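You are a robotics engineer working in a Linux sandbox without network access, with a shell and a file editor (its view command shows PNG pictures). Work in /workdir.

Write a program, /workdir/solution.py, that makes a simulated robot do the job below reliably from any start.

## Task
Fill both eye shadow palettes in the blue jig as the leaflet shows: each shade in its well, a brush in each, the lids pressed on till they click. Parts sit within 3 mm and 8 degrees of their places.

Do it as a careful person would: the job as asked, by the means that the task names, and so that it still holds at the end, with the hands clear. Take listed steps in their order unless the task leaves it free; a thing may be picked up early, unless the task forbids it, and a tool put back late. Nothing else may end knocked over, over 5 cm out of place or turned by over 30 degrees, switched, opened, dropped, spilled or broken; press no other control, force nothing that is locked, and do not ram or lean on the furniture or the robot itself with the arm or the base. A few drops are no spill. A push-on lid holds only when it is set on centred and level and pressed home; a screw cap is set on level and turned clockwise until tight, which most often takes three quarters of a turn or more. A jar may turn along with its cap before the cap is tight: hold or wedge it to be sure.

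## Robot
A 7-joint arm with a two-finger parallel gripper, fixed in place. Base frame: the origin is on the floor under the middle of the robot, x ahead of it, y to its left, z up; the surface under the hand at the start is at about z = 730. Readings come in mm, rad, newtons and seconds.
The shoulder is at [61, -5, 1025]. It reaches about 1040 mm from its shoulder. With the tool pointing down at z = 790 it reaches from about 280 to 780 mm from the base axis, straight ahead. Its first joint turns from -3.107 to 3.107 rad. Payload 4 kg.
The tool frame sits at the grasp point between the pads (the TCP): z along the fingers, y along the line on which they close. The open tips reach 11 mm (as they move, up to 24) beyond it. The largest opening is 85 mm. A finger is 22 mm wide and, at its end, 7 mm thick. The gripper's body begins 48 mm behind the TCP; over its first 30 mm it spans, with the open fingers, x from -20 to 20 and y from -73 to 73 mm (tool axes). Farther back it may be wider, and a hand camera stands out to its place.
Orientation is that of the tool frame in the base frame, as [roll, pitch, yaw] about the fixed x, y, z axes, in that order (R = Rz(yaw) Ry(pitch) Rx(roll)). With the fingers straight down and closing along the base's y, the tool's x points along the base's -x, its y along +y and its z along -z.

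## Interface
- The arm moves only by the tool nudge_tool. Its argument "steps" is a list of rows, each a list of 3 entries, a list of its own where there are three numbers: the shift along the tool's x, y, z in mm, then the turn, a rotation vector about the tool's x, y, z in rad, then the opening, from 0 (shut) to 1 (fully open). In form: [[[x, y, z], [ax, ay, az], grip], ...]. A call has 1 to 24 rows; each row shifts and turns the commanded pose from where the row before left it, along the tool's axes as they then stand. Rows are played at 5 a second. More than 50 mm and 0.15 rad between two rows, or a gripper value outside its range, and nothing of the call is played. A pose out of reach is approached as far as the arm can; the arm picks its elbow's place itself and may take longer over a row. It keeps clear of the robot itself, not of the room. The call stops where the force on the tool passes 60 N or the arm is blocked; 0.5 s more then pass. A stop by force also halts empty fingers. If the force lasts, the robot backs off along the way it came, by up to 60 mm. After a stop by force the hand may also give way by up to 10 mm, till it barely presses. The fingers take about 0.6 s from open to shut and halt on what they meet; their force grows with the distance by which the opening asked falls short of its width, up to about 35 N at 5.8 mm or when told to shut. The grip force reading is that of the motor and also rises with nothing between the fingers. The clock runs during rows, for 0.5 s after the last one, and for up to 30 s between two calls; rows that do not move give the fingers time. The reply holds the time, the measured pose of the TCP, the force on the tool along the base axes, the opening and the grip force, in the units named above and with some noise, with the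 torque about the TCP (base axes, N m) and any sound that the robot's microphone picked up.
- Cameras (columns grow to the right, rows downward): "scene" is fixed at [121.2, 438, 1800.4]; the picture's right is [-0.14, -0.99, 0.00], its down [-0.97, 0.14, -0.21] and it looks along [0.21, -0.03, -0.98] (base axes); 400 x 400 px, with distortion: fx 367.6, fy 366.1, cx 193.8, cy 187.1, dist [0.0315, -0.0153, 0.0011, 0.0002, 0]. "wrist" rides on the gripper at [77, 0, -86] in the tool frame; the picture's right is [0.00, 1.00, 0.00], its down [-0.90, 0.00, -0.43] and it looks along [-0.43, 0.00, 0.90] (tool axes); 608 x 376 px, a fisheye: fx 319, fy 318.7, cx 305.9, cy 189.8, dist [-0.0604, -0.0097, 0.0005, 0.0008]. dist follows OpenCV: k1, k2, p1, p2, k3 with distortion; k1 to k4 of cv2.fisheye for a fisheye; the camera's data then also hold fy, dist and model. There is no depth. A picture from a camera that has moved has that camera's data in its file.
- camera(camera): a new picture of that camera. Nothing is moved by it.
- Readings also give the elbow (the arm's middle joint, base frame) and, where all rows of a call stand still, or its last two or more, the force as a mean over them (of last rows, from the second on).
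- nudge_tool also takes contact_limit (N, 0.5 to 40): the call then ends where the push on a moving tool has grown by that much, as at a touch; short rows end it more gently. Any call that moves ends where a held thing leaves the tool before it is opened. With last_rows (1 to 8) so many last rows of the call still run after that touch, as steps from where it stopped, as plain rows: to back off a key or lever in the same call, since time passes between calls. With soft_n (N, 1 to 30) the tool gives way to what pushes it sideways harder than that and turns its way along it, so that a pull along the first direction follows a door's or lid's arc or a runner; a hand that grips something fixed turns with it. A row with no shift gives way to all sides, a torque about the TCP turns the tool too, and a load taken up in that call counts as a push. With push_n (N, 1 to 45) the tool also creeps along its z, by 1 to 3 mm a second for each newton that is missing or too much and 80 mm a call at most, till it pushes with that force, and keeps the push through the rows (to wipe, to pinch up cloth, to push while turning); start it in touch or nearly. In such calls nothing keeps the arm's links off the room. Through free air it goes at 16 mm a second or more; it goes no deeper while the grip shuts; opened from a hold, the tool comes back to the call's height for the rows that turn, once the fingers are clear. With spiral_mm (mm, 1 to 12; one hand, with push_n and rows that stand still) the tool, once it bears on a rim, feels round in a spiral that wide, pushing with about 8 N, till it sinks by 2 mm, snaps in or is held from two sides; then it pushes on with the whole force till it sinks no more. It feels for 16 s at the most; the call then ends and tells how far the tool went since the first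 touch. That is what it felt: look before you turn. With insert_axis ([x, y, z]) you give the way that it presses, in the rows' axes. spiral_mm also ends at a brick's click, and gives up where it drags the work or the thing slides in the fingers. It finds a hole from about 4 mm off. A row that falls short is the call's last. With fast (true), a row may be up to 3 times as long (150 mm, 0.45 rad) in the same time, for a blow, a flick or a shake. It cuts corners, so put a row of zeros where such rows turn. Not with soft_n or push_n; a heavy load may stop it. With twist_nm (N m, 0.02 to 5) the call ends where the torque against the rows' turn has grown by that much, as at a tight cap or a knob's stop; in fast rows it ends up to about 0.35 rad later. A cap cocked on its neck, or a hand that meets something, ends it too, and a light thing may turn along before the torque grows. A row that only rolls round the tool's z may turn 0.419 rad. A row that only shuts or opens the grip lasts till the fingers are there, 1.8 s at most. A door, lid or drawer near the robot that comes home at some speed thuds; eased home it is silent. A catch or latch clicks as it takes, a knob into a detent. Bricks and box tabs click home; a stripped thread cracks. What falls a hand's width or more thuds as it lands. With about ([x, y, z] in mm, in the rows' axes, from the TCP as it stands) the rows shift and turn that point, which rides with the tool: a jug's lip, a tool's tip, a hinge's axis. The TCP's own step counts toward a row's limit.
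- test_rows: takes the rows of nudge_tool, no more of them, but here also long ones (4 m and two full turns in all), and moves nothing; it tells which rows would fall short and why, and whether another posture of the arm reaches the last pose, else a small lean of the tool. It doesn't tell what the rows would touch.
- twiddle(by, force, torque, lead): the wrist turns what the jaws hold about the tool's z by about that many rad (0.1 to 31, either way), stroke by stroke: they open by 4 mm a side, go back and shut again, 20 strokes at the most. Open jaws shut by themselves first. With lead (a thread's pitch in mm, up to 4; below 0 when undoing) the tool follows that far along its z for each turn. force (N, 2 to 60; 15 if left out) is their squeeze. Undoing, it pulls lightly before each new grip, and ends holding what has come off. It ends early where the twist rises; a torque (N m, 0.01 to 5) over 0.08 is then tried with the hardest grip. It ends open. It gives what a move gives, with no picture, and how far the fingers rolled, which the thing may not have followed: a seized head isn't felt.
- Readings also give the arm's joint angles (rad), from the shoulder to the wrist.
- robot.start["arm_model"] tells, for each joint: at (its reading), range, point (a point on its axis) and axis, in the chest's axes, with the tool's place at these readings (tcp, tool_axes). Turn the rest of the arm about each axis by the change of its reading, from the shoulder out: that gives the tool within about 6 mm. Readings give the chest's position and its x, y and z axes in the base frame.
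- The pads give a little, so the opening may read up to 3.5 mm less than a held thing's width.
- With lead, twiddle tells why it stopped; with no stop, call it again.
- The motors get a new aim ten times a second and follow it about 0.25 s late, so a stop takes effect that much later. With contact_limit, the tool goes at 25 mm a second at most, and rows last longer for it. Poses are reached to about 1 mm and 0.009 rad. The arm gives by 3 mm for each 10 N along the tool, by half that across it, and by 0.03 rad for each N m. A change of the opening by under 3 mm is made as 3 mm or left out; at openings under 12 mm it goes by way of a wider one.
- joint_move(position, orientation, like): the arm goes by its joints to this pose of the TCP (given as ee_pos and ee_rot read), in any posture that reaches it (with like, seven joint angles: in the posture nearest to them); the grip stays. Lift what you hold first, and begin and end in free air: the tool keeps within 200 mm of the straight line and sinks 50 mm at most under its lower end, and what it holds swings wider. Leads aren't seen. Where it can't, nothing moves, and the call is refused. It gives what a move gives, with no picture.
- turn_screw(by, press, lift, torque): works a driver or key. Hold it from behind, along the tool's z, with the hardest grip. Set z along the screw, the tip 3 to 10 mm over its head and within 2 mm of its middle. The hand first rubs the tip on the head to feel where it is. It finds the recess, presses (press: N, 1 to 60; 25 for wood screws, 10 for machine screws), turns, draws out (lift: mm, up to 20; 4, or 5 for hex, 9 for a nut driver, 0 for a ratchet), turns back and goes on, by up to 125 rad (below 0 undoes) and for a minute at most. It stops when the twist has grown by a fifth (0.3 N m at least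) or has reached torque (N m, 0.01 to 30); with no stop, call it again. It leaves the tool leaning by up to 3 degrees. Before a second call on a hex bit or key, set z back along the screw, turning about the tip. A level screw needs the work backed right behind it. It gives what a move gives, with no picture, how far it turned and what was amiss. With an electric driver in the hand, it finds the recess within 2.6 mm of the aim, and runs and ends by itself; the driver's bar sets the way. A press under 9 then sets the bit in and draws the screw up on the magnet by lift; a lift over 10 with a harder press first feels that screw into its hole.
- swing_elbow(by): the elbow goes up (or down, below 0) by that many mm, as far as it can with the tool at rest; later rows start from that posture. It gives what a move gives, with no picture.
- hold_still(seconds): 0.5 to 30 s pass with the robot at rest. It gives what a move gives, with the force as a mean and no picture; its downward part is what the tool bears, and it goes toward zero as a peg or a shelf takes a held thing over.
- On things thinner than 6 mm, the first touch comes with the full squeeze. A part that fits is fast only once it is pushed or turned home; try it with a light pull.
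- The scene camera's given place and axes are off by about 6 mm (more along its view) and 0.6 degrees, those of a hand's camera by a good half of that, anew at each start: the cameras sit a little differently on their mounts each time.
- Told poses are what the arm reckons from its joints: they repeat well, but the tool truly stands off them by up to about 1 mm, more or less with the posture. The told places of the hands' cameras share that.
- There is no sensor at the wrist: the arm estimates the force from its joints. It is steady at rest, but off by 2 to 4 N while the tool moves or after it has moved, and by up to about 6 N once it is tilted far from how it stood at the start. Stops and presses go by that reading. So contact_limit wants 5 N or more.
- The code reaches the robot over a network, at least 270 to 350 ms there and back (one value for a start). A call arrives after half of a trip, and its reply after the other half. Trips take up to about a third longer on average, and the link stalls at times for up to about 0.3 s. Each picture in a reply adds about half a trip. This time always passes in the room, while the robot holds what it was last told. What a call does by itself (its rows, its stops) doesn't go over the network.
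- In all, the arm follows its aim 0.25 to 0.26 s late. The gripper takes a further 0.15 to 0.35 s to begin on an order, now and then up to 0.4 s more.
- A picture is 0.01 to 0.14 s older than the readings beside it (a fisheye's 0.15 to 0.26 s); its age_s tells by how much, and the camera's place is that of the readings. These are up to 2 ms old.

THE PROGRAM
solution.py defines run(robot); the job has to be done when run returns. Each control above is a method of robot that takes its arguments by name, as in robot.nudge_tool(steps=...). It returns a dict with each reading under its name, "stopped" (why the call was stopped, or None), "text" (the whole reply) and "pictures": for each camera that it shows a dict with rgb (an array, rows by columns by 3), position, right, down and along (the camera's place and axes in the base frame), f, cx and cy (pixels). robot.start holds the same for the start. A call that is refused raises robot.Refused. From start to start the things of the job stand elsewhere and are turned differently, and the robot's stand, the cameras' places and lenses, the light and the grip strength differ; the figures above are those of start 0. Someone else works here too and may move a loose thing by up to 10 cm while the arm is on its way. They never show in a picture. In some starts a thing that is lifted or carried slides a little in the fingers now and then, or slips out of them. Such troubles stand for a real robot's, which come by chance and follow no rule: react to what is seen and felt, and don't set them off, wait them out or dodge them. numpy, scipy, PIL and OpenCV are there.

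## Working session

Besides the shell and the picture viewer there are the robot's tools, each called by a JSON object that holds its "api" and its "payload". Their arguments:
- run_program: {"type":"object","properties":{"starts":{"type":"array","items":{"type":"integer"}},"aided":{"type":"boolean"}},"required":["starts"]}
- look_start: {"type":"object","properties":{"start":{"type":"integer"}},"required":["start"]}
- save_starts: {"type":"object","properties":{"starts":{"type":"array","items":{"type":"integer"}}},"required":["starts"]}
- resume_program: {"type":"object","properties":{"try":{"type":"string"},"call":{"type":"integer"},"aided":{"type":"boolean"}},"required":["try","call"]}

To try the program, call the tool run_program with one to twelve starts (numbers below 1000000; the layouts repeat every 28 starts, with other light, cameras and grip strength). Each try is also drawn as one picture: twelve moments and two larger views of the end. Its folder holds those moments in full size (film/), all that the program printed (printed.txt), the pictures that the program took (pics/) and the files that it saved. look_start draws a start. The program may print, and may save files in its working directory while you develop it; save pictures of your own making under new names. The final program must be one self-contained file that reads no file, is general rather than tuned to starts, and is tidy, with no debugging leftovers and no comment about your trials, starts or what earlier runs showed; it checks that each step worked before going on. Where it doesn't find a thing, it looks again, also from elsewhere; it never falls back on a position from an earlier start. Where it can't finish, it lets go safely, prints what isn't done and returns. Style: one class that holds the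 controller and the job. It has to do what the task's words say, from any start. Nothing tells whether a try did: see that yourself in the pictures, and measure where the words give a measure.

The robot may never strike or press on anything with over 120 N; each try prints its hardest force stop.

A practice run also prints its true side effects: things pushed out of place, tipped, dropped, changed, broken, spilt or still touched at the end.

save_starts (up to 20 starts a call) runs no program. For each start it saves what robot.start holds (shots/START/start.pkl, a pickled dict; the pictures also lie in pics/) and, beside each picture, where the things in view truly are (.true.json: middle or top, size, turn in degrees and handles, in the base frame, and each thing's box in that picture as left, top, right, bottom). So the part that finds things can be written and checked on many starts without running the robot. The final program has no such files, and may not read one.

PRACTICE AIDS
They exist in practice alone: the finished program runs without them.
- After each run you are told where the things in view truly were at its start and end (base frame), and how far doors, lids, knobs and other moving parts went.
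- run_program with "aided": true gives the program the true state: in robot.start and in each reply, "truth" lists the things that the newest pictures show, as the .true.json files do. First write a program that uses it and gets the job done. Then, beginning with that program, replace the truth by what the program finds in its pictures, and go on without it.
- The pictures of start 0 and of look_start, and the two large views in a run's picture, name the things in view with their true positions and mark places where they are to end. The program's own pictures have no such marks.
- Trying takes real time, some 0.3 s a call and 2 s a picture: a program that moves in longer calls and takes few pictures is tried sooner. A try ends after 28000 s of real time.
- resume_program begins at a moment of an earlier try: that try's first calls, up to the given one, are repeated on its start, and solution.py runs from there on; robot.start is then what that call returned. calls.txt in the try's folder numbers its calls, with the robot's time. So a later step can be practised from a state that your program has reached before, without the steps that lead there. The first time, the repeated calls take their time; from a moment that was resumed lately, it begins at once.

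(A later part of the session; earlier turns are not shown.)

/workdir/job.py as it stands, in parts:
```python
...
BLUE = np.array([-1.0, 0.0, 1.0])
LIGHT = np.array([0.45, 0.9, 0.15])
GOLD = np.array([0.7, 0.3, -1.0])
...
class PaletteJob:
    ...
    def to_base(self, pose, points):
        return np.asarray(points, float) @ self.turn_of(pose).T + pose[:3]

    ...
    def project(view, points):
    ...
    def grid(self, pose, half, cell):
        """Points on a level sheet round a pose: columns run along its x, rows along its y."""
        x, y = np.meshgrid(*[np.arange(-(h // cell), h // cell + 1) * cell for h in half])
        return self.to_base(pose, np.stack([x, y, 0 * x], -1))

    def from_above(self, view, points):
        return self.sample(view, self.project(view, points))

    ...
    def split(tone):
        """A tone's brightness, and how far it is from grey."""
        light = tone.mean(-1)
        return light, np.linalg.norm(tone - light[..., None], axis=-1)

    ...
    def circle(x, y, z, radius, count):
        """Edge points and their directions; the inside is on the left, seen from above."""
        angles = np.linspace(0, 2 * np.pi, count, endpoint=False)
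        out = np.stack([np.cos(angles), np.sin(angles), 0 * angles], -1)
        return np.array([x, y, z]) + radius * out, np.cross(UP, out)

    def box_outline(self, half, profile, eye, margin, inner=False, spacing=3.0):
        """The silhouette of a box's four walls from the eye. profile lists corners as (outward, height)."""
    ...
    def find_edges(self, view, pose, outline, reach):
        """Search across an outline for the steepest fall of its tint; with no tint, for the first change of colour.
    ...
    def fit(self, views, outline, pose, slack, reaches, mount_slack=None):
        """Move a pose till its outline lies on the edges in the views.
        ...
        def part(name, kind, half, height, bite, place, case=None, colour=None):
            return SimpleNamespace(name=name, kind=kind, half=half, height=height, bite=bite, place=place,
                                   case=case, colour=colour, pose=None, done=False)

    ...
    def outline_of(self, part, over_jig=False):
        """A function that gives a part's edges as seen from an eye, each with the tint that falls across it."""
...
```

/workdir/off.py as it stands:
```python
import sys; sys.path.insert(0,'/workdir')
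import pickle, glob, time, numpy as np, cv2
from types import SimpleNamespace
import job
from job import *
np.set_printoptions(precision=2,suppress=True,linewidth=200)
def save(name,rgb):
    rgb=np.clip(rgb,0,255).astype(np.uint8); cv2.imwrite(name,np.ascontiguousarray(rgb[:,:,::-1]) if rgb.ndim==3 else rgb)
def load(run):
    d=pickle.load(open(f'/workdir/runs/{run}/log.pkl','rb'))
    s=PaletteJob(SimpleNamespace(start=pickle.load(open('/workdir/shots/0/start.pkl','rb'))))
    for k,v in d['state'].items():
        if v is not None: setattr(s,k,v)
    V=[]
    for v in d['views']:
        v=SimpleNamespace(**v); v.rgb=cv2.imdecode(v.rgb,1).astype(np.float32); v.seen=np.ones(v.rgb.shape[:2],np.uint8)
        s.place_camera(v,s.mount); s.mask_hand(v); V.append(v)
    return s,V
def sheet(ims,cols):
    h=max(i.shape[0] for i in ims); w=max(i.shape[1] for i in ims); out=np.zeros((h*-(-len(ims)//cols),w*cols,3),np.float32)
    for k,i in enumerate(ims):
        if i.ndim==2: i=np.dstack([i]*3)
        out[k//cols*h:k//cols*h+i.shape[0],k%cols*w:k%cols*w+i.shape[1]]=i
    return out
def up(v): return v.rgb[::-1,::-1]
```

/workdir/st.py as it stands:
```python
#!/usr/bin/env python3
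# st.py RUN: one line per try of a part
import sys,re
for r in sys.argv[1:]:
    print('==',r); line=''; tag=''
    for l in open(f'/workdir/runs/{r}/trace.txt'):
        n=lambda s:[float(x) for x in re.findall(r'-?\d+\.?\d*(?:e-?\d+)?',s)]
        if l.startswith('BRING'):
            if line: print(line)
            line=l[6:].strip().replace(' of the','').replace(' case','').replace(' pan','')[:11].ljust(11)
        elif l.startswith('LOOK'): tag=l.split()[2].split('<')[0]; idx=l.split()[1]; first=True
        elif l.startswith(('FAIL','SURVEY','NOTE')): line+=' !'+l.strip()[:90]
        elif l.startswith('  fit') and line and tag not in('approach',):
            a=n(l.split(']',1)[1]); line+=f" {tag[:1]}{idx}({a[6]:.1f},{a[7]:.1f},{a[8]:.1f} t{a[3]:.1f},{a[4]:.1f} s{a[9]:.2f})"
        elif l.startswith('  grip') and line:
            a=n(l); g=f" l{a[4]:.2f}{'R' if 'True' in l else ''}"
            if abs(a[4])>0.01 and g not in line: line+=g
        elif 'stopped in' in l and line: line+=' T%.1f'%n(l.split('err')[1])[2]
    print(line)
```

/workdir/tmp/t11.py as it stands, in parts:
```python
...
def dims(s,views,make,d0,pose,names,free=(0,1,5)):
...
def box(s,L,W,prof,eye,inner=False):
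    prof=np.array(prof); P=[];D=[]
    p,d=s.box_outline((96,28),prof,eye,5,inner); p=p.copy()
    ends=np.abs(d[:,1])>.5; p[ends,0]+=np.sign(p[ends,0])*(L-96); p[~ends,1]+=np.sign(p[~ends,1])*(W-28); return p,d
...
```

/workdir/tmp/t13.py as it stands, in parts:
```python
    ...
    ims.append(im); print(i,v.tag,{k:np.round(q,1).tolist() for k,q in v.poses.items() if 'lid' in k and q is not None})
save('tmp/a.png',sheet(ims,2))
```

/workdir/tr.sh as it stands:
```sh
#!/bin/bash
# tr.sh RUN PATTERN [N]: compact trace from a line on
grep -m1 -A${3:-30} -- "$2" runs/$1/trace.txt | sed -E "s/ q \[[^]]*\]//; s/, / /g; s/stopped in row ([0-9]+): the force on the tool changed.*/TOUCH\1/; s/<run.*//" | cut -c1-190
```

```bash
cd /workdir && ./st.py 012_start3 012_start9 012_start13 012_start16 | cut -c1-260; ./tr.sh 012_start3 "BRING white case" 22;  ./tr.sh 012_start9 "BRING black case" 18
```

```text
== 012_start3
 !SURVEY missing []
black       m13(0.5,-0.0,-0.9 t0.3,-0.4 s0.99) T2.7 b14(0.3,-0.5,0.0 t0.0,0.0 s0.99)
white       !FAIL white case it is not in the fingers
white       !SURVEY missing [] !FAIL white case it is no longer where it was
white       !SURVEY missing [] !FAIL white case it is no longer where it was
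white       !SURVEY missing [] !FAIL white case it is no longer where it was
== 012_start9
 !SURVEY missing []
black       !FAIL black case it is not in the fingers
black       !SURVEY missing [] !FAIL black case it is no longer where it was
black       !SURVEY missing ['black case'] !FAIL black case it was not found
black       !SURVEY missing [] !FAIL black case it is no longer where it was
== 012_start13
 !SURVEY missing []
black       m13(1.0,-1.1,-1.3 t0.2,-0.4 s0.91) T7.1 b14(0.0,-1.1,0.0 t0.0,0.0 s1.00)
white       m16(0.0,0.2,-0.8 t0.2,-0.3 s0.98) T3.3 b17(-0.1,-0.1,0.0 t0.0,0.0 s0.96)
grey        m19(-0.2,0.3,-0.0 t0.2,-0.0 s0.94) T4.1 b20(0.1,0.1,0.0 t0.1,-0.0 s1.00)
green       m22(-0.0,0.4,-0.0 t-0.1,0.6 s1.00) T4.1 b23(0.4,0.2,0.0 t0.1,0.4 s1.00)
teal        l-0.48 m25(-0.1,0.3,-0.0 t0.1,0.1 s1.00) T5.9 b26(-0.1,0.2,0.0 t-0.1,-0.9 s1.00)
blue        m28(-0.4,-0.0,-0.0 t0.1,0.2 s1.00) T4.1 b29(-0.0,0.4,0.0 t-0.3,0.6 s1.00)
purple      m31(0.0,-0.0,-0.0 t0.2,0.3 s1.00) T3.9 b32(0.4,0.7,0.0 t0.3,0.8 s1.00)
black       m34(-0.2,0.1,0.0 t-0.0,0.1 s1.00) T3.8 b35(-0.3,0.0,0.0 t0.2,0.6 s1.00)
cream       m37(-0.1,0.5,-0.0 t-0.0,-0.1 s0.76) T4.1 b38(-0.0,-0.3,0.0 t0.0,1.1 s1.00)
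gold        m40(-0.3,0.6,-0.0 t0.2,1.0 s1.00) T4.1 b41(-0.1,0.2,0.0 t-0.1,0.7 s1.00)
orange      m43(0.0,0.2,0.0 t-0.1,0.9 s1.00) T4.2 b44(-0.0,-0.0,0.0 t0.1,0.3 s1.00)
pink        m46(-0.3,0.4,0.0 t-0.0,1.3 s0.98) T4.1 b47(0.4,-0.5,0.0 t0.5,0.3 s1.00)
red         m49(-0.2,0.3,-0.0 t-0.0,1.1 s1.00) T3.9 b50(0.1,-0.1,0.0 t-0.0,1.1 s1.00)
brown       m52(0.8,-0.2,0.1 t-0.1,-1.6 s0.63) T4.3 b53(-0.5,0.8,0.0 t-0.1,1.0 s0.97)
brush black m55(0.2,-0.1,0.0 t0.1,-0.3 s0.88) b56(-0.0,0.6,0.0 t0.0,0.0 s0.93)
brush white m58(-0.2,0.3,-0.0 t-0.2,-0.2 s0.89) b59(-0.3,0.1,0.0 t0.0,0.0 s0.92)
lid black   l0.24 m61(0.6,-0.9,-1.2 t-0.1,-0.3 s1.00) T4.7 T7.1 !NOTE click True b62(0.4,0.8,0.0 t0.0,0.0 s1.00)
lid white   m64(0.6,-0.3,-1.2 t0.1,0.5 s1.00) T4.6 T6.9 !NOTE click True b65(-0.1,0.2,0.0 t0.0,0.0 s1.00)
== 012_start16
 !SURVEY missing []
black       m13(-0.3,-2.3,-1.2 t-0.0,-0.2 s0.90) T4.7 b14(0.3,-0.2,0.0 t0.0,0.0 s0.75)
white       m16(-0.3,-0.2,-0.7 t0.2,-0.1 s0.94) T3.1 b17(0.4,0.5,0.0 t0.0,0.0 s0.97)
grey        T-0.8 !FAIL grey pan a move was stopped (stopped in row 5: the held thing left the tool; the comm
grey        !SURVEY missing ['purple pan'] m26(-0.4,0.4,-0.0 t-0.1,0.4 s1.00) T8.5 m27(0.1,-0.2,-0.0 t-0.1,0.1 s1.00) T8.7 m28(0.0,0.1,-0.0 t-0.1,0.1 s0.98) T8.8 m29(0.0,0.0,-0.0 t-0.1,0.2 s0.96) T8.5 !FAIL grey pan it does not go into its place T6.6
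grey        !SURVEY missing ['purple pan'] m37(-0.2,0.4,-0.0 t0.3,0.2 s0.98) T8.4 m38(-0.2,-0.1,0.0 t0.0,0.1 s0.98) T8.2 m39(0.2,0.1,-0.0 t0.3,-0.0 s1.00) T8.3 m40(-0.0,0.2,0.0 t0.3,0.3 s0.98) T8.3 !FAIL grey pan it does not go into its place T5.8
grey        !SURVEY missing ['purple pan'] m48(-0.4,0.0,-0.0 t0.0,0.2 s1.00) T8.3 m49(0.0,0.1,-0.0 t-0.2,0.1 s1.00) T8.4 m50(-0.1,-0.1,0.0 t-0.2,0.2 s1.00) T8.3 m51(-0.0,-0.0,-0.0 t-0.2,0.2 s1.00) T8.4 !FAIL grey pan it does not go into its place T6.0
BRING white case
  grip [110.46 371.47 751.46] -46.54 0.0 68.0 False
  mv 107.4 [102.2 380.18 801.46] h -46.54 l 0.0 err [-0.0 0.12 -0.26] [0.22 0.11] F [-0.9 1.5 1.2] o 74.1 0.1  
LOOK 15 approach<pick<bring
  fit [15] case [117.65 364.78 730.41] [0.0 0.0 -46.63] moved [1.73 -0.85 0.0] share 0.97
  grip [110.78 372.05 751.46] -46.63 0.0 68.0 False
  mv 111.3 [110.78 372.05 764.46] h -46.63 l 0.0 err [0.72 -0.65 -0.26] [0.3 0.11] F [0.6 1.6 0.9] o 67.9 0.0  
  mv 113.5 [110.78 372.05 751.46] h -46.63 l 0.0 err [0.22 0.45 -0.16] [-0.16 0.11] F [0.2 -1.6 1.7] o 67.9 0.0  
  mv 115.6 [110.78 372.05 751.46] h -46.63 l 0.0 err [0.12 0.45 0.04] [-0.04 0.11] F [0.6 -1.4 3.1] o 56.2 32.3  
  mv 116.6 [110.78 372.05 779.46] h -46.63 l 0.0 err [0.22 0.05 0.04] [-0.16 0.11] F [-1.2 1.7 -0.8] o 56.2 32.3  
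  mv 123.0 [386.03 293.21 779.5] h -224.97 l 0.0 err [-1.53 -0.51 -0.6] [-0.01 0.0] F [-0.4 0.6 -2.2] o 50.7 19.5  
FAIL white case it is not in the fingers
LOOK 16 run<<module><_run_code
  mv 126.5 [386.03 293.21 779.5] h -224.97 l 0.0 err [-1.43 -0.51 -0.6] [-0.01 0.0] F [-0.4 0.5 -1.6] o 58.1 0.1  
  mv 127.6 [386.03 293.21 800.41] h -224.97 l 0.0 err [-1.63 -0.21 -0.31] [-0.01 0.0] F [0.3 0.8 -2.0] o 58.1 0.1  
BRING white case
  mv 129.2 [386.03 293.21 900.41] h -224.97 l 0.0 err [-1.73 -0.01 -0.11] [-0.01 0.0] F [2.0 -0.3 -1.4] o 58.1 0.1  
  mv 131.0 [214.57 428.95 930.41] h -224.93 l 0.0 err [-1.27 0.05 -0.31] [-0.05 -0.17] F [1.2 0.0 -1.3] o 85.0 0.0  
LOOK 17 look_from<survey<survey
  mv 134.5 [285.12 556.31 930.41] h -224.93 l 0.0 err [-0.32 -0.21 -0.51] [-0.05 0.0] F [0.0 -1.0 -1.6] o 85.0 0.1  
LOOK 18 look_from<survey<survey
  mv 139.6 [356.18 277.8 930.41] h -134.93 l 0.0 err [-1.58 -0.5 -0.91] [-0.09 -0.0] F [-0.3 0.9 -0.6] o 85.0 0.1  
LOOK 19 look_from<survey<survey
BRING black case
  grip [85.73 698.51 751.69] -43.8 0.0 68.0 False
  mv 86.1 [76.95 701.82 801.69] h -43.8 l 0.0 err [0.45 -0.72 0.61] [0.28 -0.0] F [-0.1 -1.6 0.1] o 74.5 0.0  
LOOK 12 approach<pick<bring
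  fit [12] case [91.88 691.12 730.64] [0.0 0.0 -43.94] moved [1.76 -0.49 0.0] share 0.96
  grip [84.68 698.06 751.69] -43.94 0.0 68.0 False
  mv 90.9 [84.68 698.06 764.69] h -43.94 l 0.0 err [-0.78 -0.66 0.11] [0.42 0.11] F [0.2 0.1 1.5] o 68.0 0.1  
  mv 93.2 [84.68 698.06 751.69] h -43.94 l 0.0 err [-0.58 -0.66 -0.89] [-0.04 0.11] F [-0.2 -0.8 -0.3] o 68.0 0.1  
  mv 95.3 [84.68 698.06 751.69] h -43.94 l 0.0 err [-0.68 -0.36 0.11] [-0.04 0.11] F [-0.3 -0.2 0.1] o 56.1 37.7  
  mv 96.6 [84.68 698.06 779.69] h -43.94 l 0.0 err [-0.38 -0.16 -0.99] [-0.04 -0.0] F [0.7 0.2 0.6] o 56.1 37.8  
  mv 99.0 [364.12 583.52 779.8] h -45.33 l 0.0 err [-0.52 -0.32 -0.7] [0.15 -0.23] F [0.1 -0.1 -1.9] o 50.7 18.8  
FAIL black case it is not in the fingers
LOOK 13 run<<module><_run_code
  mv 102.4 [364.12 583.52 779.8] h -45.33 l 0.0 err [-0.62 -0.32 -0.7] [0.03 0.0] F [-0.4 -0.1 -0.7] o 58.1 0.0  
  mv 103.4 [364.12 583.52 800.64] h -45.33 l 0.0 err [-0.92 -0.92 -1.44] [0.15 0.0] F [0.4 -0.2 -0.7] o 58.1 0.2  
BRING black case
  mv 105.0 [364.12 583.52 900.64] h -45.33 l 0.0 err [-0.92 -0.62 -1.04] [0.03 -0.11] F [-0.1 -0.5 -1.3] o 58.1 0.2  
  mv 111.7 [143.96 642.44 930.64] h -225.29 l 0.0 err [0.44 0.06 -1.34] [-0.09 -0.11] F [-0.3 -1.3 0.3] o 85.3 0.1  
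LOOK 14 look_from<survey<survey
```

```bash
cd /workdir && cat > tmp/show.py <<'E'
import sys; sys.path.insert(0,'/workdir')
from off import *
ims=[]; cache={}
for a in sys.argv[1:]:
    r,i=a.split(':')
    if r not in cache: cache[r]=load(r)
    s,V=cache[r]
    for k in i.split(','):
        v=V[int(k)]; im=np.ascontiguousarray(v.rgb.copy()); cv2.putText(im,f'{r} {k}',(5,15),0,.5,(255,255,0),1); ims.append(im)
        if v.part and v.truth:
            key=v.part.split()[0]
            print(r,k,v.tag,[(t['name'],t['middle'],t.get('turn',t.get('turned'))) for t in v.truth if t['name'].startswith(key)])
save('tmp/a.png',sheet(ims,2))
E
python3 tmp/show.py 012_start3:16 012_start9:13 012_start16:12,13,14,19; ./tr.sh 012_start16 "BRING black case" 22; ./tr.sh 012_start16 "BRING grey" 14
```

```text
BRING black case
  grip [470.67 522.14 752.21] -90.51 0.0 68.0 False
  mv 84.9 [470.77 534.14 802.21] h -90.51 l 0.0 err [1.23 -0.94 -0.01] [-0.28 0.23] F [-2.0 0.1 1.5] o 74.5 0.0  
LOOK 12 approach<pick<bring
  fit [12] case [470.03 520.44 731.16] [0.0 0.0 -90.49] moved [1.46 0.3 0.0] share 0.84
  grip [470.12 530.44 752.21] -90.49 0.0 68.0 False
  mv 89.8 [470.12 530.44 765.21] h -90.49 l 0.0 err [0.48 0.36 -0.11] [-0.3 0.34] F [-1.8 -0.1 3.5] o 68.0 0.1  
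  mv 92.2 [470.12 530.44 752.21] h -90.49 l 0.0 err [0.38 0.56 0.29] [0.21 -0.17] F [-1.8 -0.3 2.0] o 68.0 0.1  
  mv 93.9 [470.12 530.44 752.21] h -90.49 l 0.0 err [0.28 0.56 0.39] [0.21 -0.17] F [-1.6 -1.1 2.1] o 55.9 28.1  
  mv 95.2 [470.12 530.44 780.21] h -90.49 l 0.0 err [0.78 0.36 0.49] [0.21 -0.29] F [-0.1 -0.1 1.4] o 55.9 28.6  
  mv 97.6 [570.18 254.7 780.6] h -89.74 l -0.0 err [0.52 0.5 -0.2] [0.04 -0.29] F [-0.9 0.6 -0.3] o 55.9 27.9  
LOOK 13 measure_grip<place<bring
  fit [13] case [570.34 242.58 756.95] [-0.0 -0.2 -89.9] moved [-0.26 -2.3 -1.18] share 0.9
  mv 101.2 [570.47 256.88 768.35] h -89.87 l -0.01 err [0.53 0.62 -0.15] [0.06 0.09] F [-2.5 0.5 0.9] o 55.9 28.5  
  mv 102.9 [570.47 256.88 768.35] h -89.87 l -0.01 err [0.33 -0.28 -0.65] [0.06 -0.43] F [-1.6 1.1 2.6] o 55.9 28.0  
  mv 104.6 [570.47 256.88 768.35] h -89.87 l -0.01 err [0.03 0.32 -0.25] [0.06 0.09] F [-2.9 1.8 2.2] o 55.9 28.7  
  mv 108.3 [570.47 256.88 755.85] h -89.87 l -0.01 err [0.13 0.42 4.65] [0.06 0.72] F [-0.9 1.7 3.7] o 55.9 28.3 TOUCH14
  mv 109.8 [570.6 257.3 760.5] h -89.87 l -0.01 err [0.0 -0.2 -0.1] [0.06 0.14] F [-1.8 1.1 0.4] o 63.1 0.0  
  mv 111.1 [570.6 257.3 810.5] h -89.87 l -0.01 err [-0.2 0.1 0.7] [0.17 0.14] F [-0.9 -0.7 1.2] o 63.1 0.1  
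LOOK 14 bring<bring
  fit [14] case [570.57 243.89 737.16] [0.0 0.0 270.19] moved [0.34 -0.25 0.0] share 0.75
BRING white case
  grip [370.42 541.8 752.21] -99.1 0.0 68.0 False
BRING grey pan
  grip [348.75 28.58 758.39] -89.95 0.0 38.0 False
  mv 146.1 [348.75 28.58 784.39] h -89.95 l 0.0 err [-0.65 0.22 1.31] [0.14 0.0] F [0.0 -0.8 1.2] o 44.1 0.0  
LOOK 18 approach<pick<bring
  fit [18] pan [330.77 6.56 731.16] [0.0 0.0 -89.95] moved [0.0 0.0 0.0] share 0.0
  fit [18] pan [349.52 39.09 731.16] [0.0 0.0 -89.95] moved [-1.22 -3.49 0.0] share 0.39
  fit [18] pan [307.6 23.14 731.16] [0.0 0.0 -89.95] moved [4.85 -1.4 0.0] share 0.32
  fit [18] pan [366.54 18.27 731.16] [0.0 0.0 -89.95] moved [3.78 -4.31 0.0] share 0.19
  fit [18] pan [323.34 27.43 731.16] [0.0 0.0 -89.95] moved [-3.41 -3.13 0.0] share 0.21
  fit [18] pan [347.78 29.0 731.16] [0.0 0.0 -89.95] moved [-0.97 0.43 0.0] share 1.0
  grip [347.78 29.0 758.39] -89.95 0.0 38.0 False
  mv 149.9 [347.78 29.0 769.39] h -89.95 l 0.0 err [-0.98 -0.1 0.91] [0.02 0.11] F [-1.9 0.6 2.6] o 38.0 0.1  
  mv 152.0 [347.78 29.0 758.39] h -89.95 l 0.0 err [-0.38 0.1 -0.29] [0.02 0.11] F [-1.3 -0.2 3.2] o 38.0 0.1  
  mv 153.5 [347.78 29.0 758.39] h -89.95 l 0.0 err [0.52 0.2 -0.29] [0.02 0.11] F [-2.3 1.2 2.0] o 25.5 25.2  
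  mv 154.6 [347.78 29.0 786.39] h -89.95 l 0.0 err [0.92 -0.2 0.01] [0.02 0.0] F [-1.3 0.7 0.4] o 25.5 25.1  Traceback (most recent call last):
  File "/workdir/tmp/show.py", line 12, in <module>
    print(r,k,v.tag,[(t['name'],t['middle'],t.get('turn',t.get('turned'))) for t in v.truth if t['name'].startswith(key)])
                                ~^^^^^^^^^^
KeyError: 'middle'
```

View /workdir/tmp/a.png

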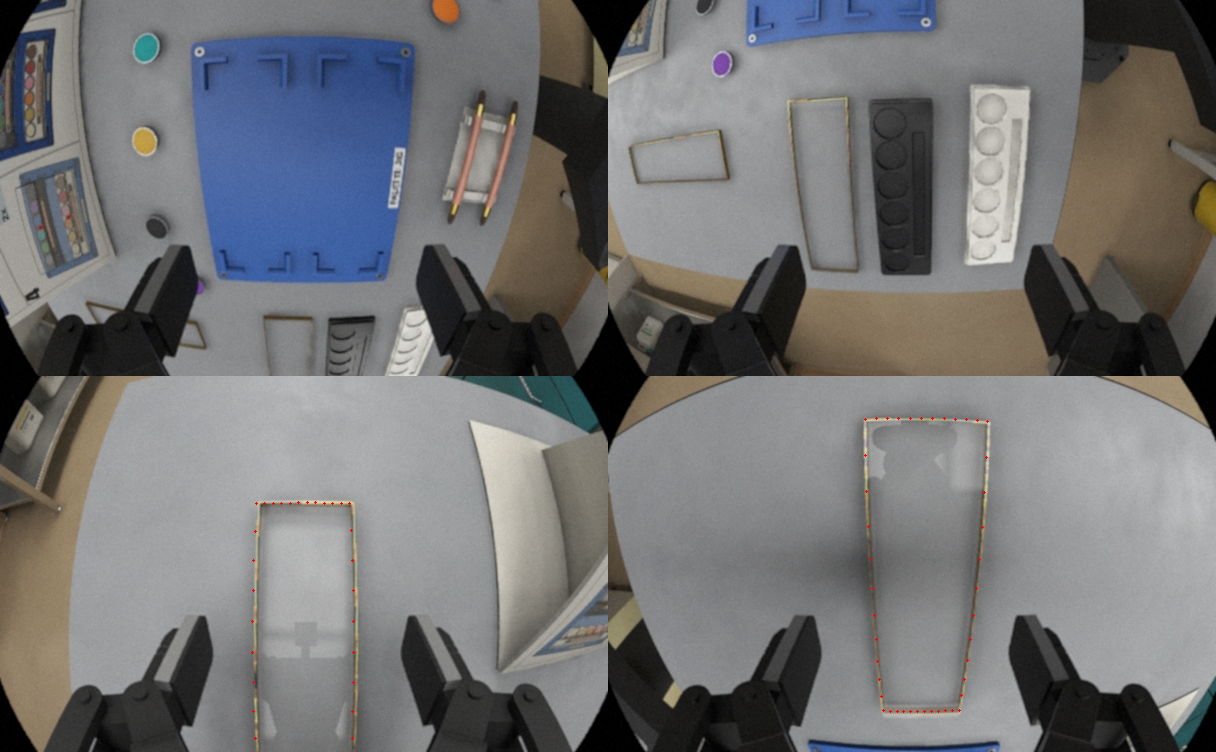

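```bash
cd /workdir && sed -i "s/\[(t\['name'\].*for t in v.truth/[{k:x for k,x in t.items() if k not in('box','boxes','name','handles')} for t in v.truth/" tmp/show.py && python3 tmp/show.py 012_start3:16 012_start9:13 012_start16:12,13,14,19 | cut -c1-330
```

```text
012_start3 16 run<<module><_run_code [{'centre': [377.0, 300.0, 757.0], 'size': [192.0, 56.0, 10.0], 'yaw': -45.0, 'tilt': 1, 'foot_top_z': [749.0, 764.0]}]
012_start9 13 run<<module><_run_code [{'centre': [371.0, 576.0, 756.0], 'size': [192.0, 56.0, 10.0], 'yaw': -45.0, 'tilt': 1, 'foot_top_z': [749.0, 764.0]}, {'centre': [488.0, 291.0, 734.0], 'size': [26.0, 26.0, 8.0], 'yaw': 53.0, 'tilt': 0, 'foot_top_z': [730.0, 738.0]}]
012_start16 12 approach<pick<bring [{'centre': [470.0, 513.0, 735.0], 'size': [192.0, 56.0, 10.0], 'yaw': -91.0, 'tilt': 0, 'foot_top_z': [730.0, 740.0]}, {'centre': [527.0, 46.0, 734.0], 'size': [26.0, 26.0, 8.0], 'yaw': 59.0, 'tilt': 0, 'foot_top_z': [730.0, 738.0]}]
012_start16 13 measure_grip<place<bring [{'centre': [570.0, 238.0, 762.0], 'size': [192.0, 56.0, 10.0], 'yaw': -90.0, 'tilt': 0, 'foot_top_z': [757.0, 767.0]}, {'centre': [527.0, 46.0, 734.0], 'size': [26.0, 26.0, 8.0], 'yaw': 59.0, 'tilt': 0, 'foot_top_z': [730.0, 738.0]}]
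012_start16 14 bring<bring<run [{'centre': [570.0, 240.0, 744.0], 'size': [192.0, 56.0, 10.0], 'yaw': -90.0, 'tilt': 2, 'foot_top_z': [736.0, 751.0]}, {'centre': [527.0, 46.0, 734.0], 'size': [26.0, 26.0, 8.0], 'yaw': 59.0, 'tilt': 0, 'foot_top_z': [730.0, 738.0]}]
012_start16 19 run<<module><_run_code [{'centre': [415.0, 111.0, 734.0], 'size': [26.0, 26.0, 8.0], 'yaw': -99.0, 'tilt': 0, 'foot_top_z': [730.0, 738.0]}]
```

View /workdir/tmp/a.png

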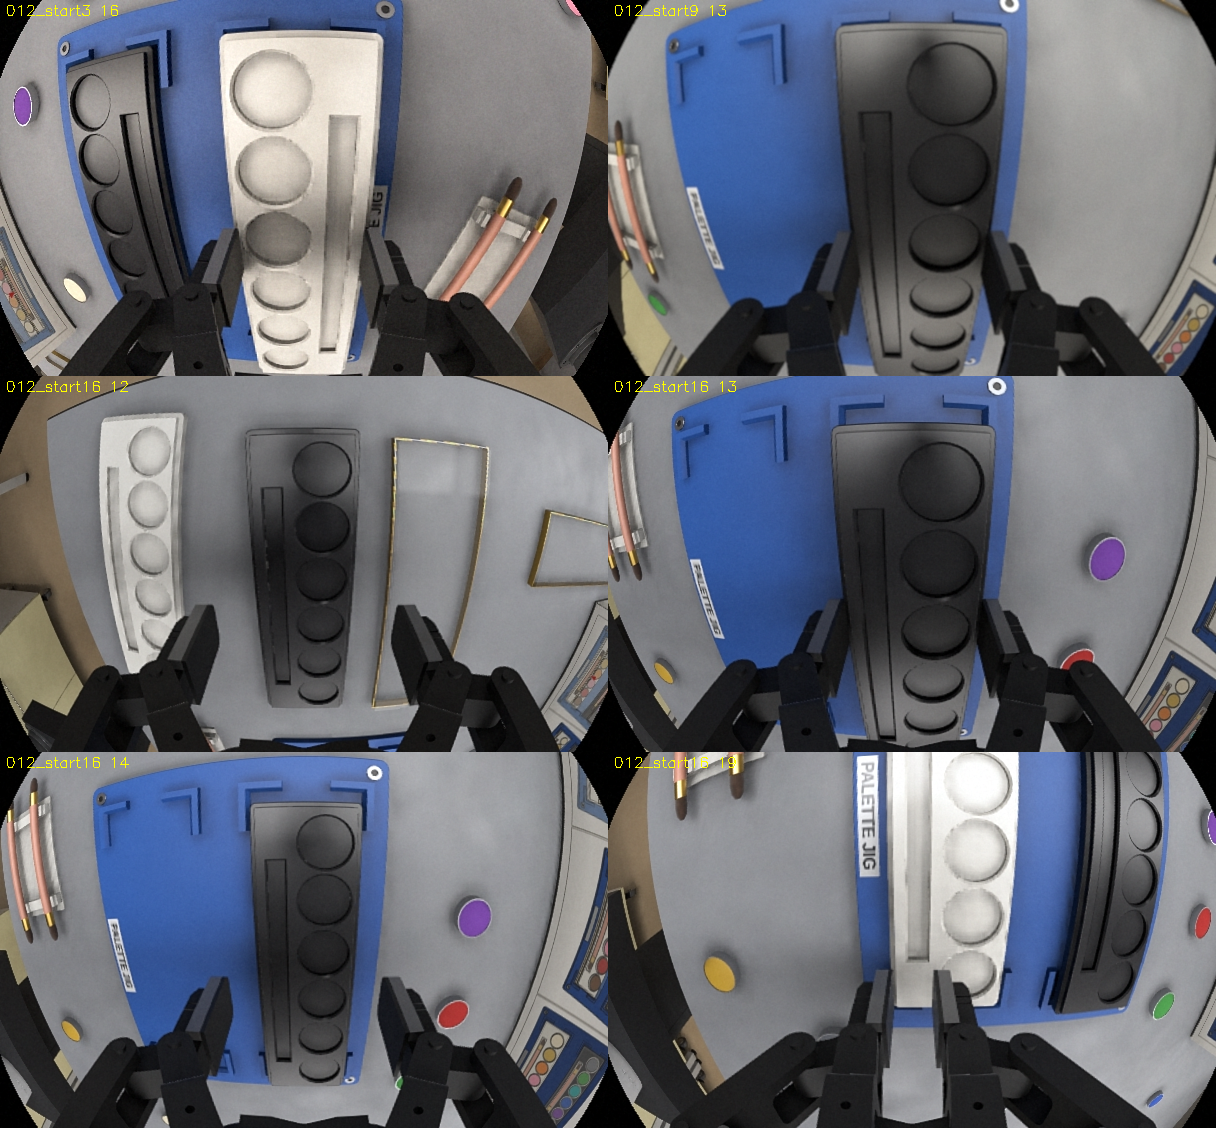

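```bash
cd /workdir && cat > tmp/t14.py <<'E'
import sys; sys.path.insert(0,'/workdir')
from off import *
ims=[]
for run,k in (('011_start0',63),('012_start13',63),('012_start13',60)):
    s,V=load(run); v=V[k]; p=[p for p in s.parts if p.name==v.part][0]
    pose,sh=s.fit([v],s.outline_of(p),v.poses[p.name],[5,5,0,0,0,.06],(10,5,3,2))
    pts,e,n,c=s.find_edges(v,pose,s.outline_of(p),2)
    px=s.project(v,s.to_base(pose,pts)); miss=((px-e)*n).sum(1)
    outer=np.maximum(np.abs(pts[:,0])-96,np.abs(pts[:,1])-28)
    N=len(pts); print(run,k,sh,'clear',c.mean())
    for nm,m in (('outer',np.arange(N)<N/2),('inner',np.arange(N)>=N/2)):
        for sd,mm in (('+x',pts[:,0]>93),('+y',pts[:,1]>25),('-x',pts[:,0]<-93),('-y',pts[:,1]<-25)):
            q=m&mm
            if q.any(): print('  ',nm,sd,q.sum(),'clear %.2f miss %.2f sd %.2f'%(c[q].mean(),np.median(miss[q&c]) if (q&c).any() else 9,miss[q&c].std() if (q&c).any() else 9),end=';')
        print()
    g=s.grid(pose+[0,0,9,0,0,0],(106,38),.25); im,_=s.from_above(v,g); ims.append(im); ims.append(np.dstack([128+4*(im@GOLD)]*3))
save('tmp/a.png',sheet(ims,2))
E
python3 tmp/t14.py
```

```text
011_start0 63 0.4902597402597403 clear 0.9253246753246753
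   outer +x 16 clear 1.00 miss 0.36 sd 0.20;   outer +y 61 clear 1.00 miss -1.03 sd 0.52;   outer -x 16 clear 0.81 miss 0.06 sd 0.31;   outer -y 61 clear 0.97 miss -0.01 sd 0.35;
   inner +x 16 clear 0.94 miss 1.58 sd 0.33;   inner +y 61 clear 0.84 miss 2.39 sd 0.11;   inner -x 16 clear 0.88 miss 0.05 sd 0.16;   inner -y 61 clear 0.92 miss 1.23 sd 0.68;
012_start13 63 0.5294117647058824 clear 0.9673202614379085
   outer +x 17 clear 0.88 miss 0.20 sd 0.14;   outer +y 61 clear 1.00 miss -0.12 sd 0.27;   outer -x 14 clear 1.00 miss 1.05 sd 0.10;   outer -y 61 clear 1.00 miss -0.42 sd 0.36;
   inner +x 15 clear 0.93 miss 0.18 sd 0.16;   inner +y 61 clear 0.93 miss 1.60 sd 0.55;   inner -x 16 clear 1.00 miss 1.10 sd 0.28;   inner -y 61 clear 0.95 miss 2.35 sd 0.13;
012_start13 60 0.5746753246753247 clear 0.8474025974025974
   outer +x 16 clear 0.94 miss 1.77 sd 0.28;   outer +y 61 clear 0.95 miss -0.93 sd 0.30;   outer -x 16 clear 0.88 miss 1.74 sd 0.39;   outer -y 61 clear 0.95 miss 0.90 sd 0.64;
   inner +x 16 clear 1.00 miss 1.14 sd 0.33;   inner +y 61 clear 0.48 miss 2.22 sd 0.21;   inner -x 16 clear 0.81 miss 1.29 sd 0.39;   inner -y 61 clear 0.95 miss 1.54 sd 0.35;
```

View /workdir/tmp/a.png

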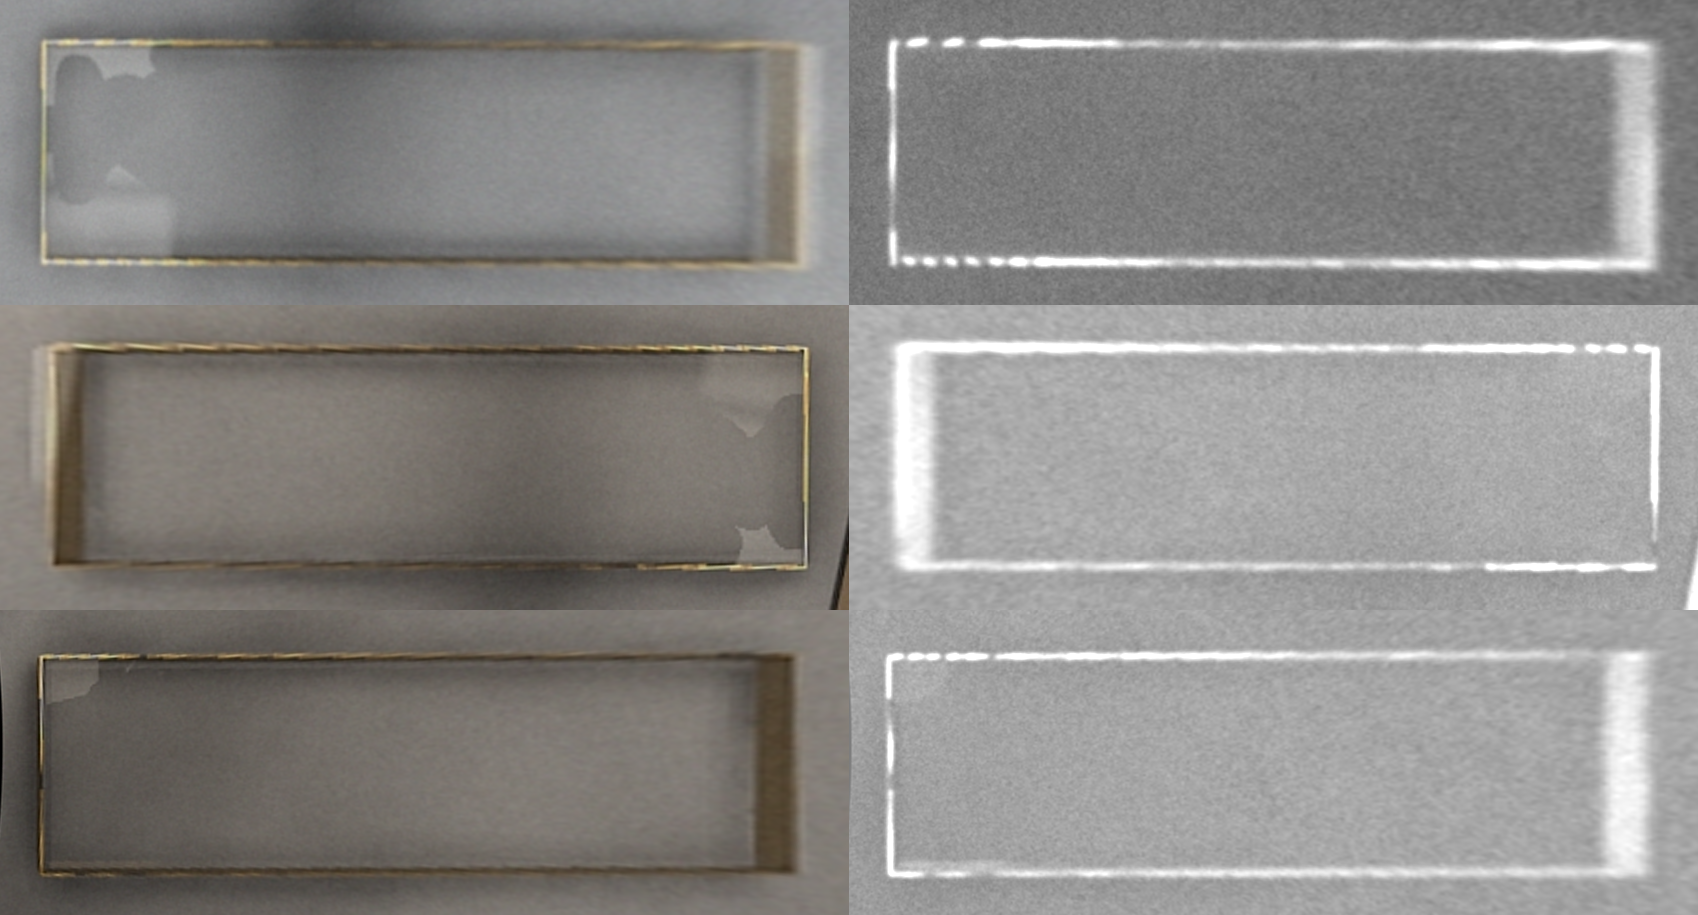

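```bash
cd /workdir && cat > tmp/t15.py <<'E'
import sys; sys.path.insert(0,'/workdir'); sys.path.insert(0,'/workdir/tmp')
from off import *
from t11 import dims,box
def slot(s,L,y,w,z):
    p,d=s.box_outline((66,4.3),[(0,z)],np.array([0,0,100.]),2,spacing=4); p=p.copy()
    ends=np.abs(d[:,1])>.5; p[ends,0]+=np.sign(p[ends,0])*(L-66); p[~ends,1]+=np.sign(p[~ends,1])*(w-4.3); p[:,1]+=y; return p,d
ims=[]
for run in ('011_start0','012_start13'):
  s,V=load(run)
  for n in ('black','white'):
    name=f'{n} case'; vs=[v for v in V[14 if n=='black' else 17:19 if n=='black' else 35] if v.tag.startswith(('bring','meas'))]; pose=vs[-1].poses[name]
    mk=lambda d:lambda eye:[box(s,d[0],d[1],[(0,0),(0,6),(-2.6,10)],eye)+(-BLUE,)]+[s.circle((k-2.5)*30,d[2],10,d[3],24)+(-LIGHT,) for k in range(6)]+[slot(s,d[4],d[5],d[6],10)+(-LIGHT,)]
    pose=dims(s,vs,mk,[96,28,9.4,13.4,66,-15.4,4.3],pose,'L W wy wr sl sy sw')
    v=vs[0]; im=np.ascontiguousarray(cv2.resize(v.rgb,None,fx=2,fy=2,interpolation=cv2.INTER_CUBIC))
    pts,e,nn,c=s.find_edges(v,pose,mk([96,28,9.4,13.4,66,-15.4,4.3]),3)
    for x,k in zip(e,c): cv2.circle(im,(int(2*x[0]+1),int(2*x[1]+1)),1,(0,255,0) if k else (255,0,0),-1)
    ims.append(im[:,400:820])
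    name=f'lid of the {n} case'; k=[v.index for v in V if v.part==name and v.tag.startswith('app')][0]
    mk=lambda d:lambda eye:[box(s,d[0],d[1],[(0,0),(0,d[2])],eye,0)+(GOLD,)]
    dims(s,[V[k]],mk,[96,28,8.5],V[k].poses[name],'L W H')
    if k+2<len(V): dims(s,V[k+2:k+3],mk,[96,28,8.5],V[k+2].poses[name],'L W H')
save('tmp/a.png',sheet(ims,4))
E
python3 tmp/t15.py
```

```text
{'L': 95.99, 'W': 27.94, 'wy': 9.3, 'wr': 14.54, 'sl': 67.0, 'sy': -15.1, 'sw': 5.77} swell -0.45 med 0.32 777 [-0.19 44.85  6.  ]
{'L': 96.0, 'W': 28.21, 'H': 8.53} swell 0.44 med 0.15 108 [-226.69  226.26    0.  ]
{'L': 96.0, 'W': 28.63, 'H': 8.58} swell -0.42 med 0.15 118 [-1.4 45.1 12. ]
{'L': 96.62, 'W': 28.68, 'wy': 10.64, 'wr': 14.14, 'sl': 67.05, 'sy': -16.64, 'sw': 2.18} swell -1.06 med 0.40 2644 [ -0.15 -44.55   6.  ]
{'L': 95.03, 'W': 27.57, 'H': 7.91} swell 1.67 med 0.13 153 [-271.53   16.74    0.  ]
{'L': 96.03, 'W': 28.06, 'wy': 9.31, 'wr': 14.76, 'sl': 67.21, 'sy': -15.13, 'sw': 5.96} swell -0.64 med 0.26 801 [ 0.26 44.23  6.  ]
{'L': 94.08, 'W': 27.59, 'H': 7.77} swell 1.22 med 0.15 146 [-273.61  244.9     0.  ]
{'L': 96.0, 'W': 28.01, 'H': 8.5} swell 0.41 med 0.18 117 [ 0.51 45.14 12.  ]
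{'L': 96.95, 'W': 28.97, 'wy': 10.65, 'wr': 14.74, 'sl': 67.76, 'sy': -16.94, 'sw': 2.59} swell -1.76 med 0.33 2750 [ -0.03 -44.73   6.  ]
{'L': 94.66, 'W': 27.53, 'H': 7.9} swell 1.40 med 0.13 152 [-295.49   33.5     0.  ]
{'L': 96.0, 'W': 28.32, 'H': 8.54} swell -0.13 med 0.14 118 [ -0.57 -45.05  12.  ]
```

View /workdir/tmp/a.png

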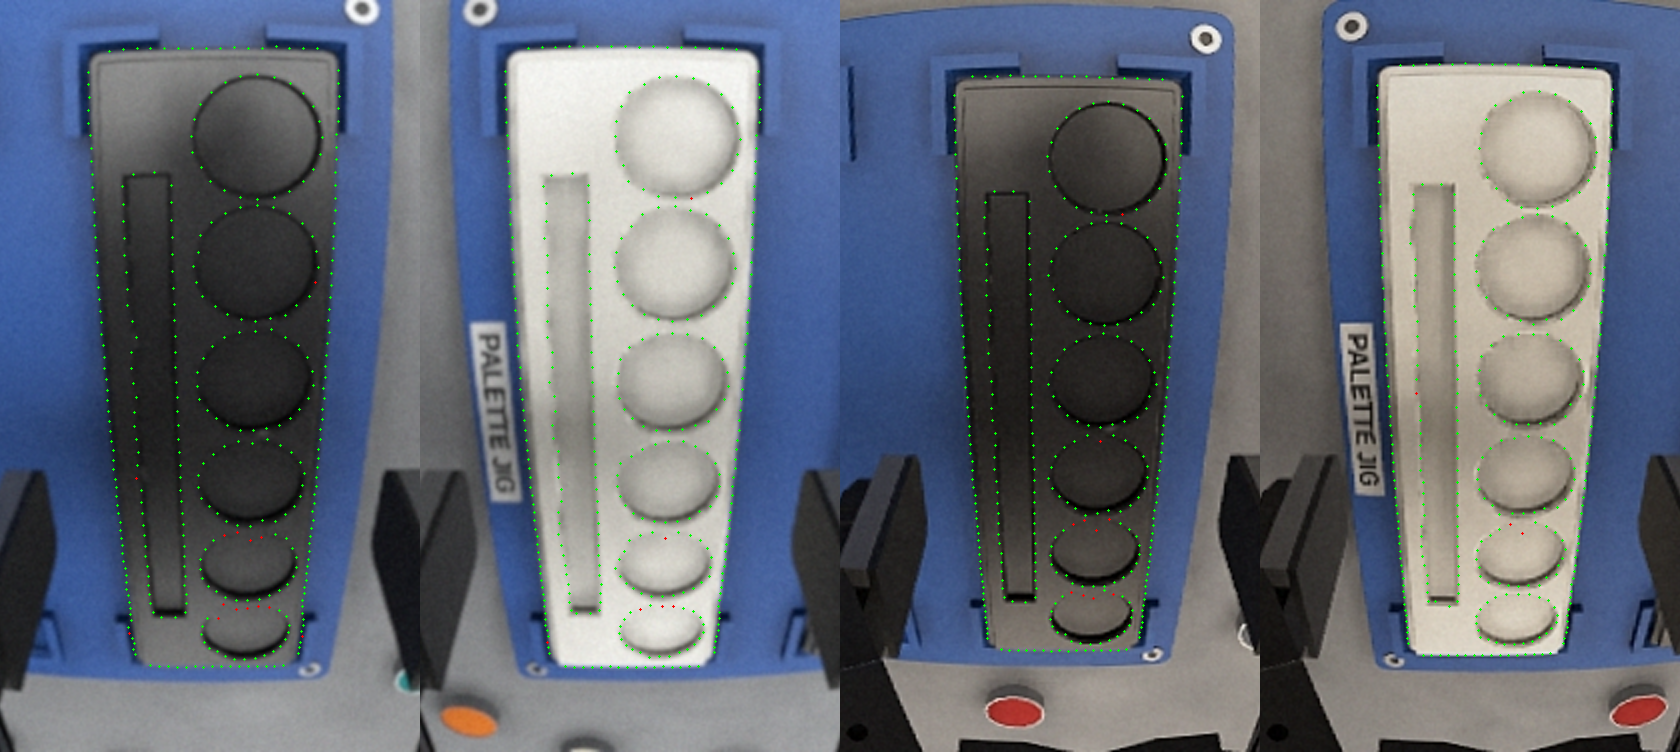

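```bash
cd /workdir && ./tr.sh 012_start16 "left the tool" 4; grep -A12 "BRING brush of the black" runs/012_start13/trace.txt | grep -o " o [0-9. ]*" | tr '\n' ' '; cp -r src tmp/src_v1; cat tmp/t8.py
```

```text
  mv 156.6 [579.72 319.12 786.1] h -89.79 l 0.0 err [-116.22 -145.22 -0.8] [-0.09 0.17] F [-2.3 -0.3 1.3] o 16.7 0.1 stopped in row 5: the held thing left the tool; the commanded pose is  
FAIL grey pan a move was stopped (stopped in row 5: the held thing left the tool; the commanded pose is now the measured one)
LOOK 19 run<<module><_run_code
  mv 159.8 [463.5 173.9 785.3] h -89.79 l 0.0 err [0.0 -0.1 0.2] [-0.03 0.17] F [-1.6 -1.3 2.7] o 23.6 0.1  
  mv 160.9 [463.5 173.9 801.16] h -89.79 l 0.0 err [-0.3 -0.1 0.84] [-0.03 0.11] F [-2.2 -0.1 2.3] o 23.6 0.1  
 o 25.7 0.0   o 25.7 0.0   o 19.5 0.0   o 19.5 0.0   o 7.8 29.4   o 7.8 29.8   o 7.8 30.5  import sys; sys.path.insert(0,'/workdir')
from off import *
ims=[]
for r in sys.argv[1:]:
    s,V=load(r); it=iter(V[7:12]); s.look_from=lambda *a:next(it); s.rise_to=lambda h:None
    s.parts=s.list_parts(); s.to_tall=s.rest=None
    t0=time.time(); s.survey(V[1:7]); T={}
    for v in V[:12]:
        for t in v.truth: T.setdefault(t['name'].replace(' eye shadow',' pan').replace('palette ','').replace('double-ended ',''),[]).append(t['centre'][:2])
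    out=[]
    for p in s.parts:
        if p.pose is None: out.append(p.name+' MISSING'); continue
        key=p.kind if p.kind in('lid','brush') else p.name
        e=min(np.hypot(*(np.array(T[key])-p.pose[:2]).T)) if key in T else 0
        g=s.plan_grip(p)
        if e>2.5 or g.lean<0 or g.rough or g.gap<2*p.half[1]+8: out.append(f"{p.name.replace(' of the','').replace(' case','').replace(' pan','')} e{e:.0f} l{g.lean:.2f} g{g.gap:.0f}"+(f' ROUGH span{g.span:.0f}' if g.rough else '')+' hz%.0f'%s.hazard(np.r_[g.point,g.heading,g.lean][None])[0])
    print(r[4:],'%.0fs'%(time.time()-t0),' | '.join(out))
    im=np.dstack([np.minimum(s.to_tall*3,255),np.minimum(s.to_edge*8,255),0*s.to_tall]).astype(np.uint8).copy()
    for p in s.parts:
        if p.pose is None: continue
        box=s.to_local(s.jig,s.to_base(p.pose,np.array([(a*p.half[0],b*p.half[1],0) for a,b in((1,1),(1,-1),(-1,-1),(-1,1))])))
        cv2.polylines(im,[(box[:,:2]/2+[330,200]).round().astype(np.int32)],True,(255,255,255) if p.colour=='grey' else (0,0,255),2)
    ims.append(cv2.resize(im[::-1],None,fx=.5,fy=.5,interpolation=cv2.INTER_AREA))
save('tmp/a.png',sheet(ims,4))
```

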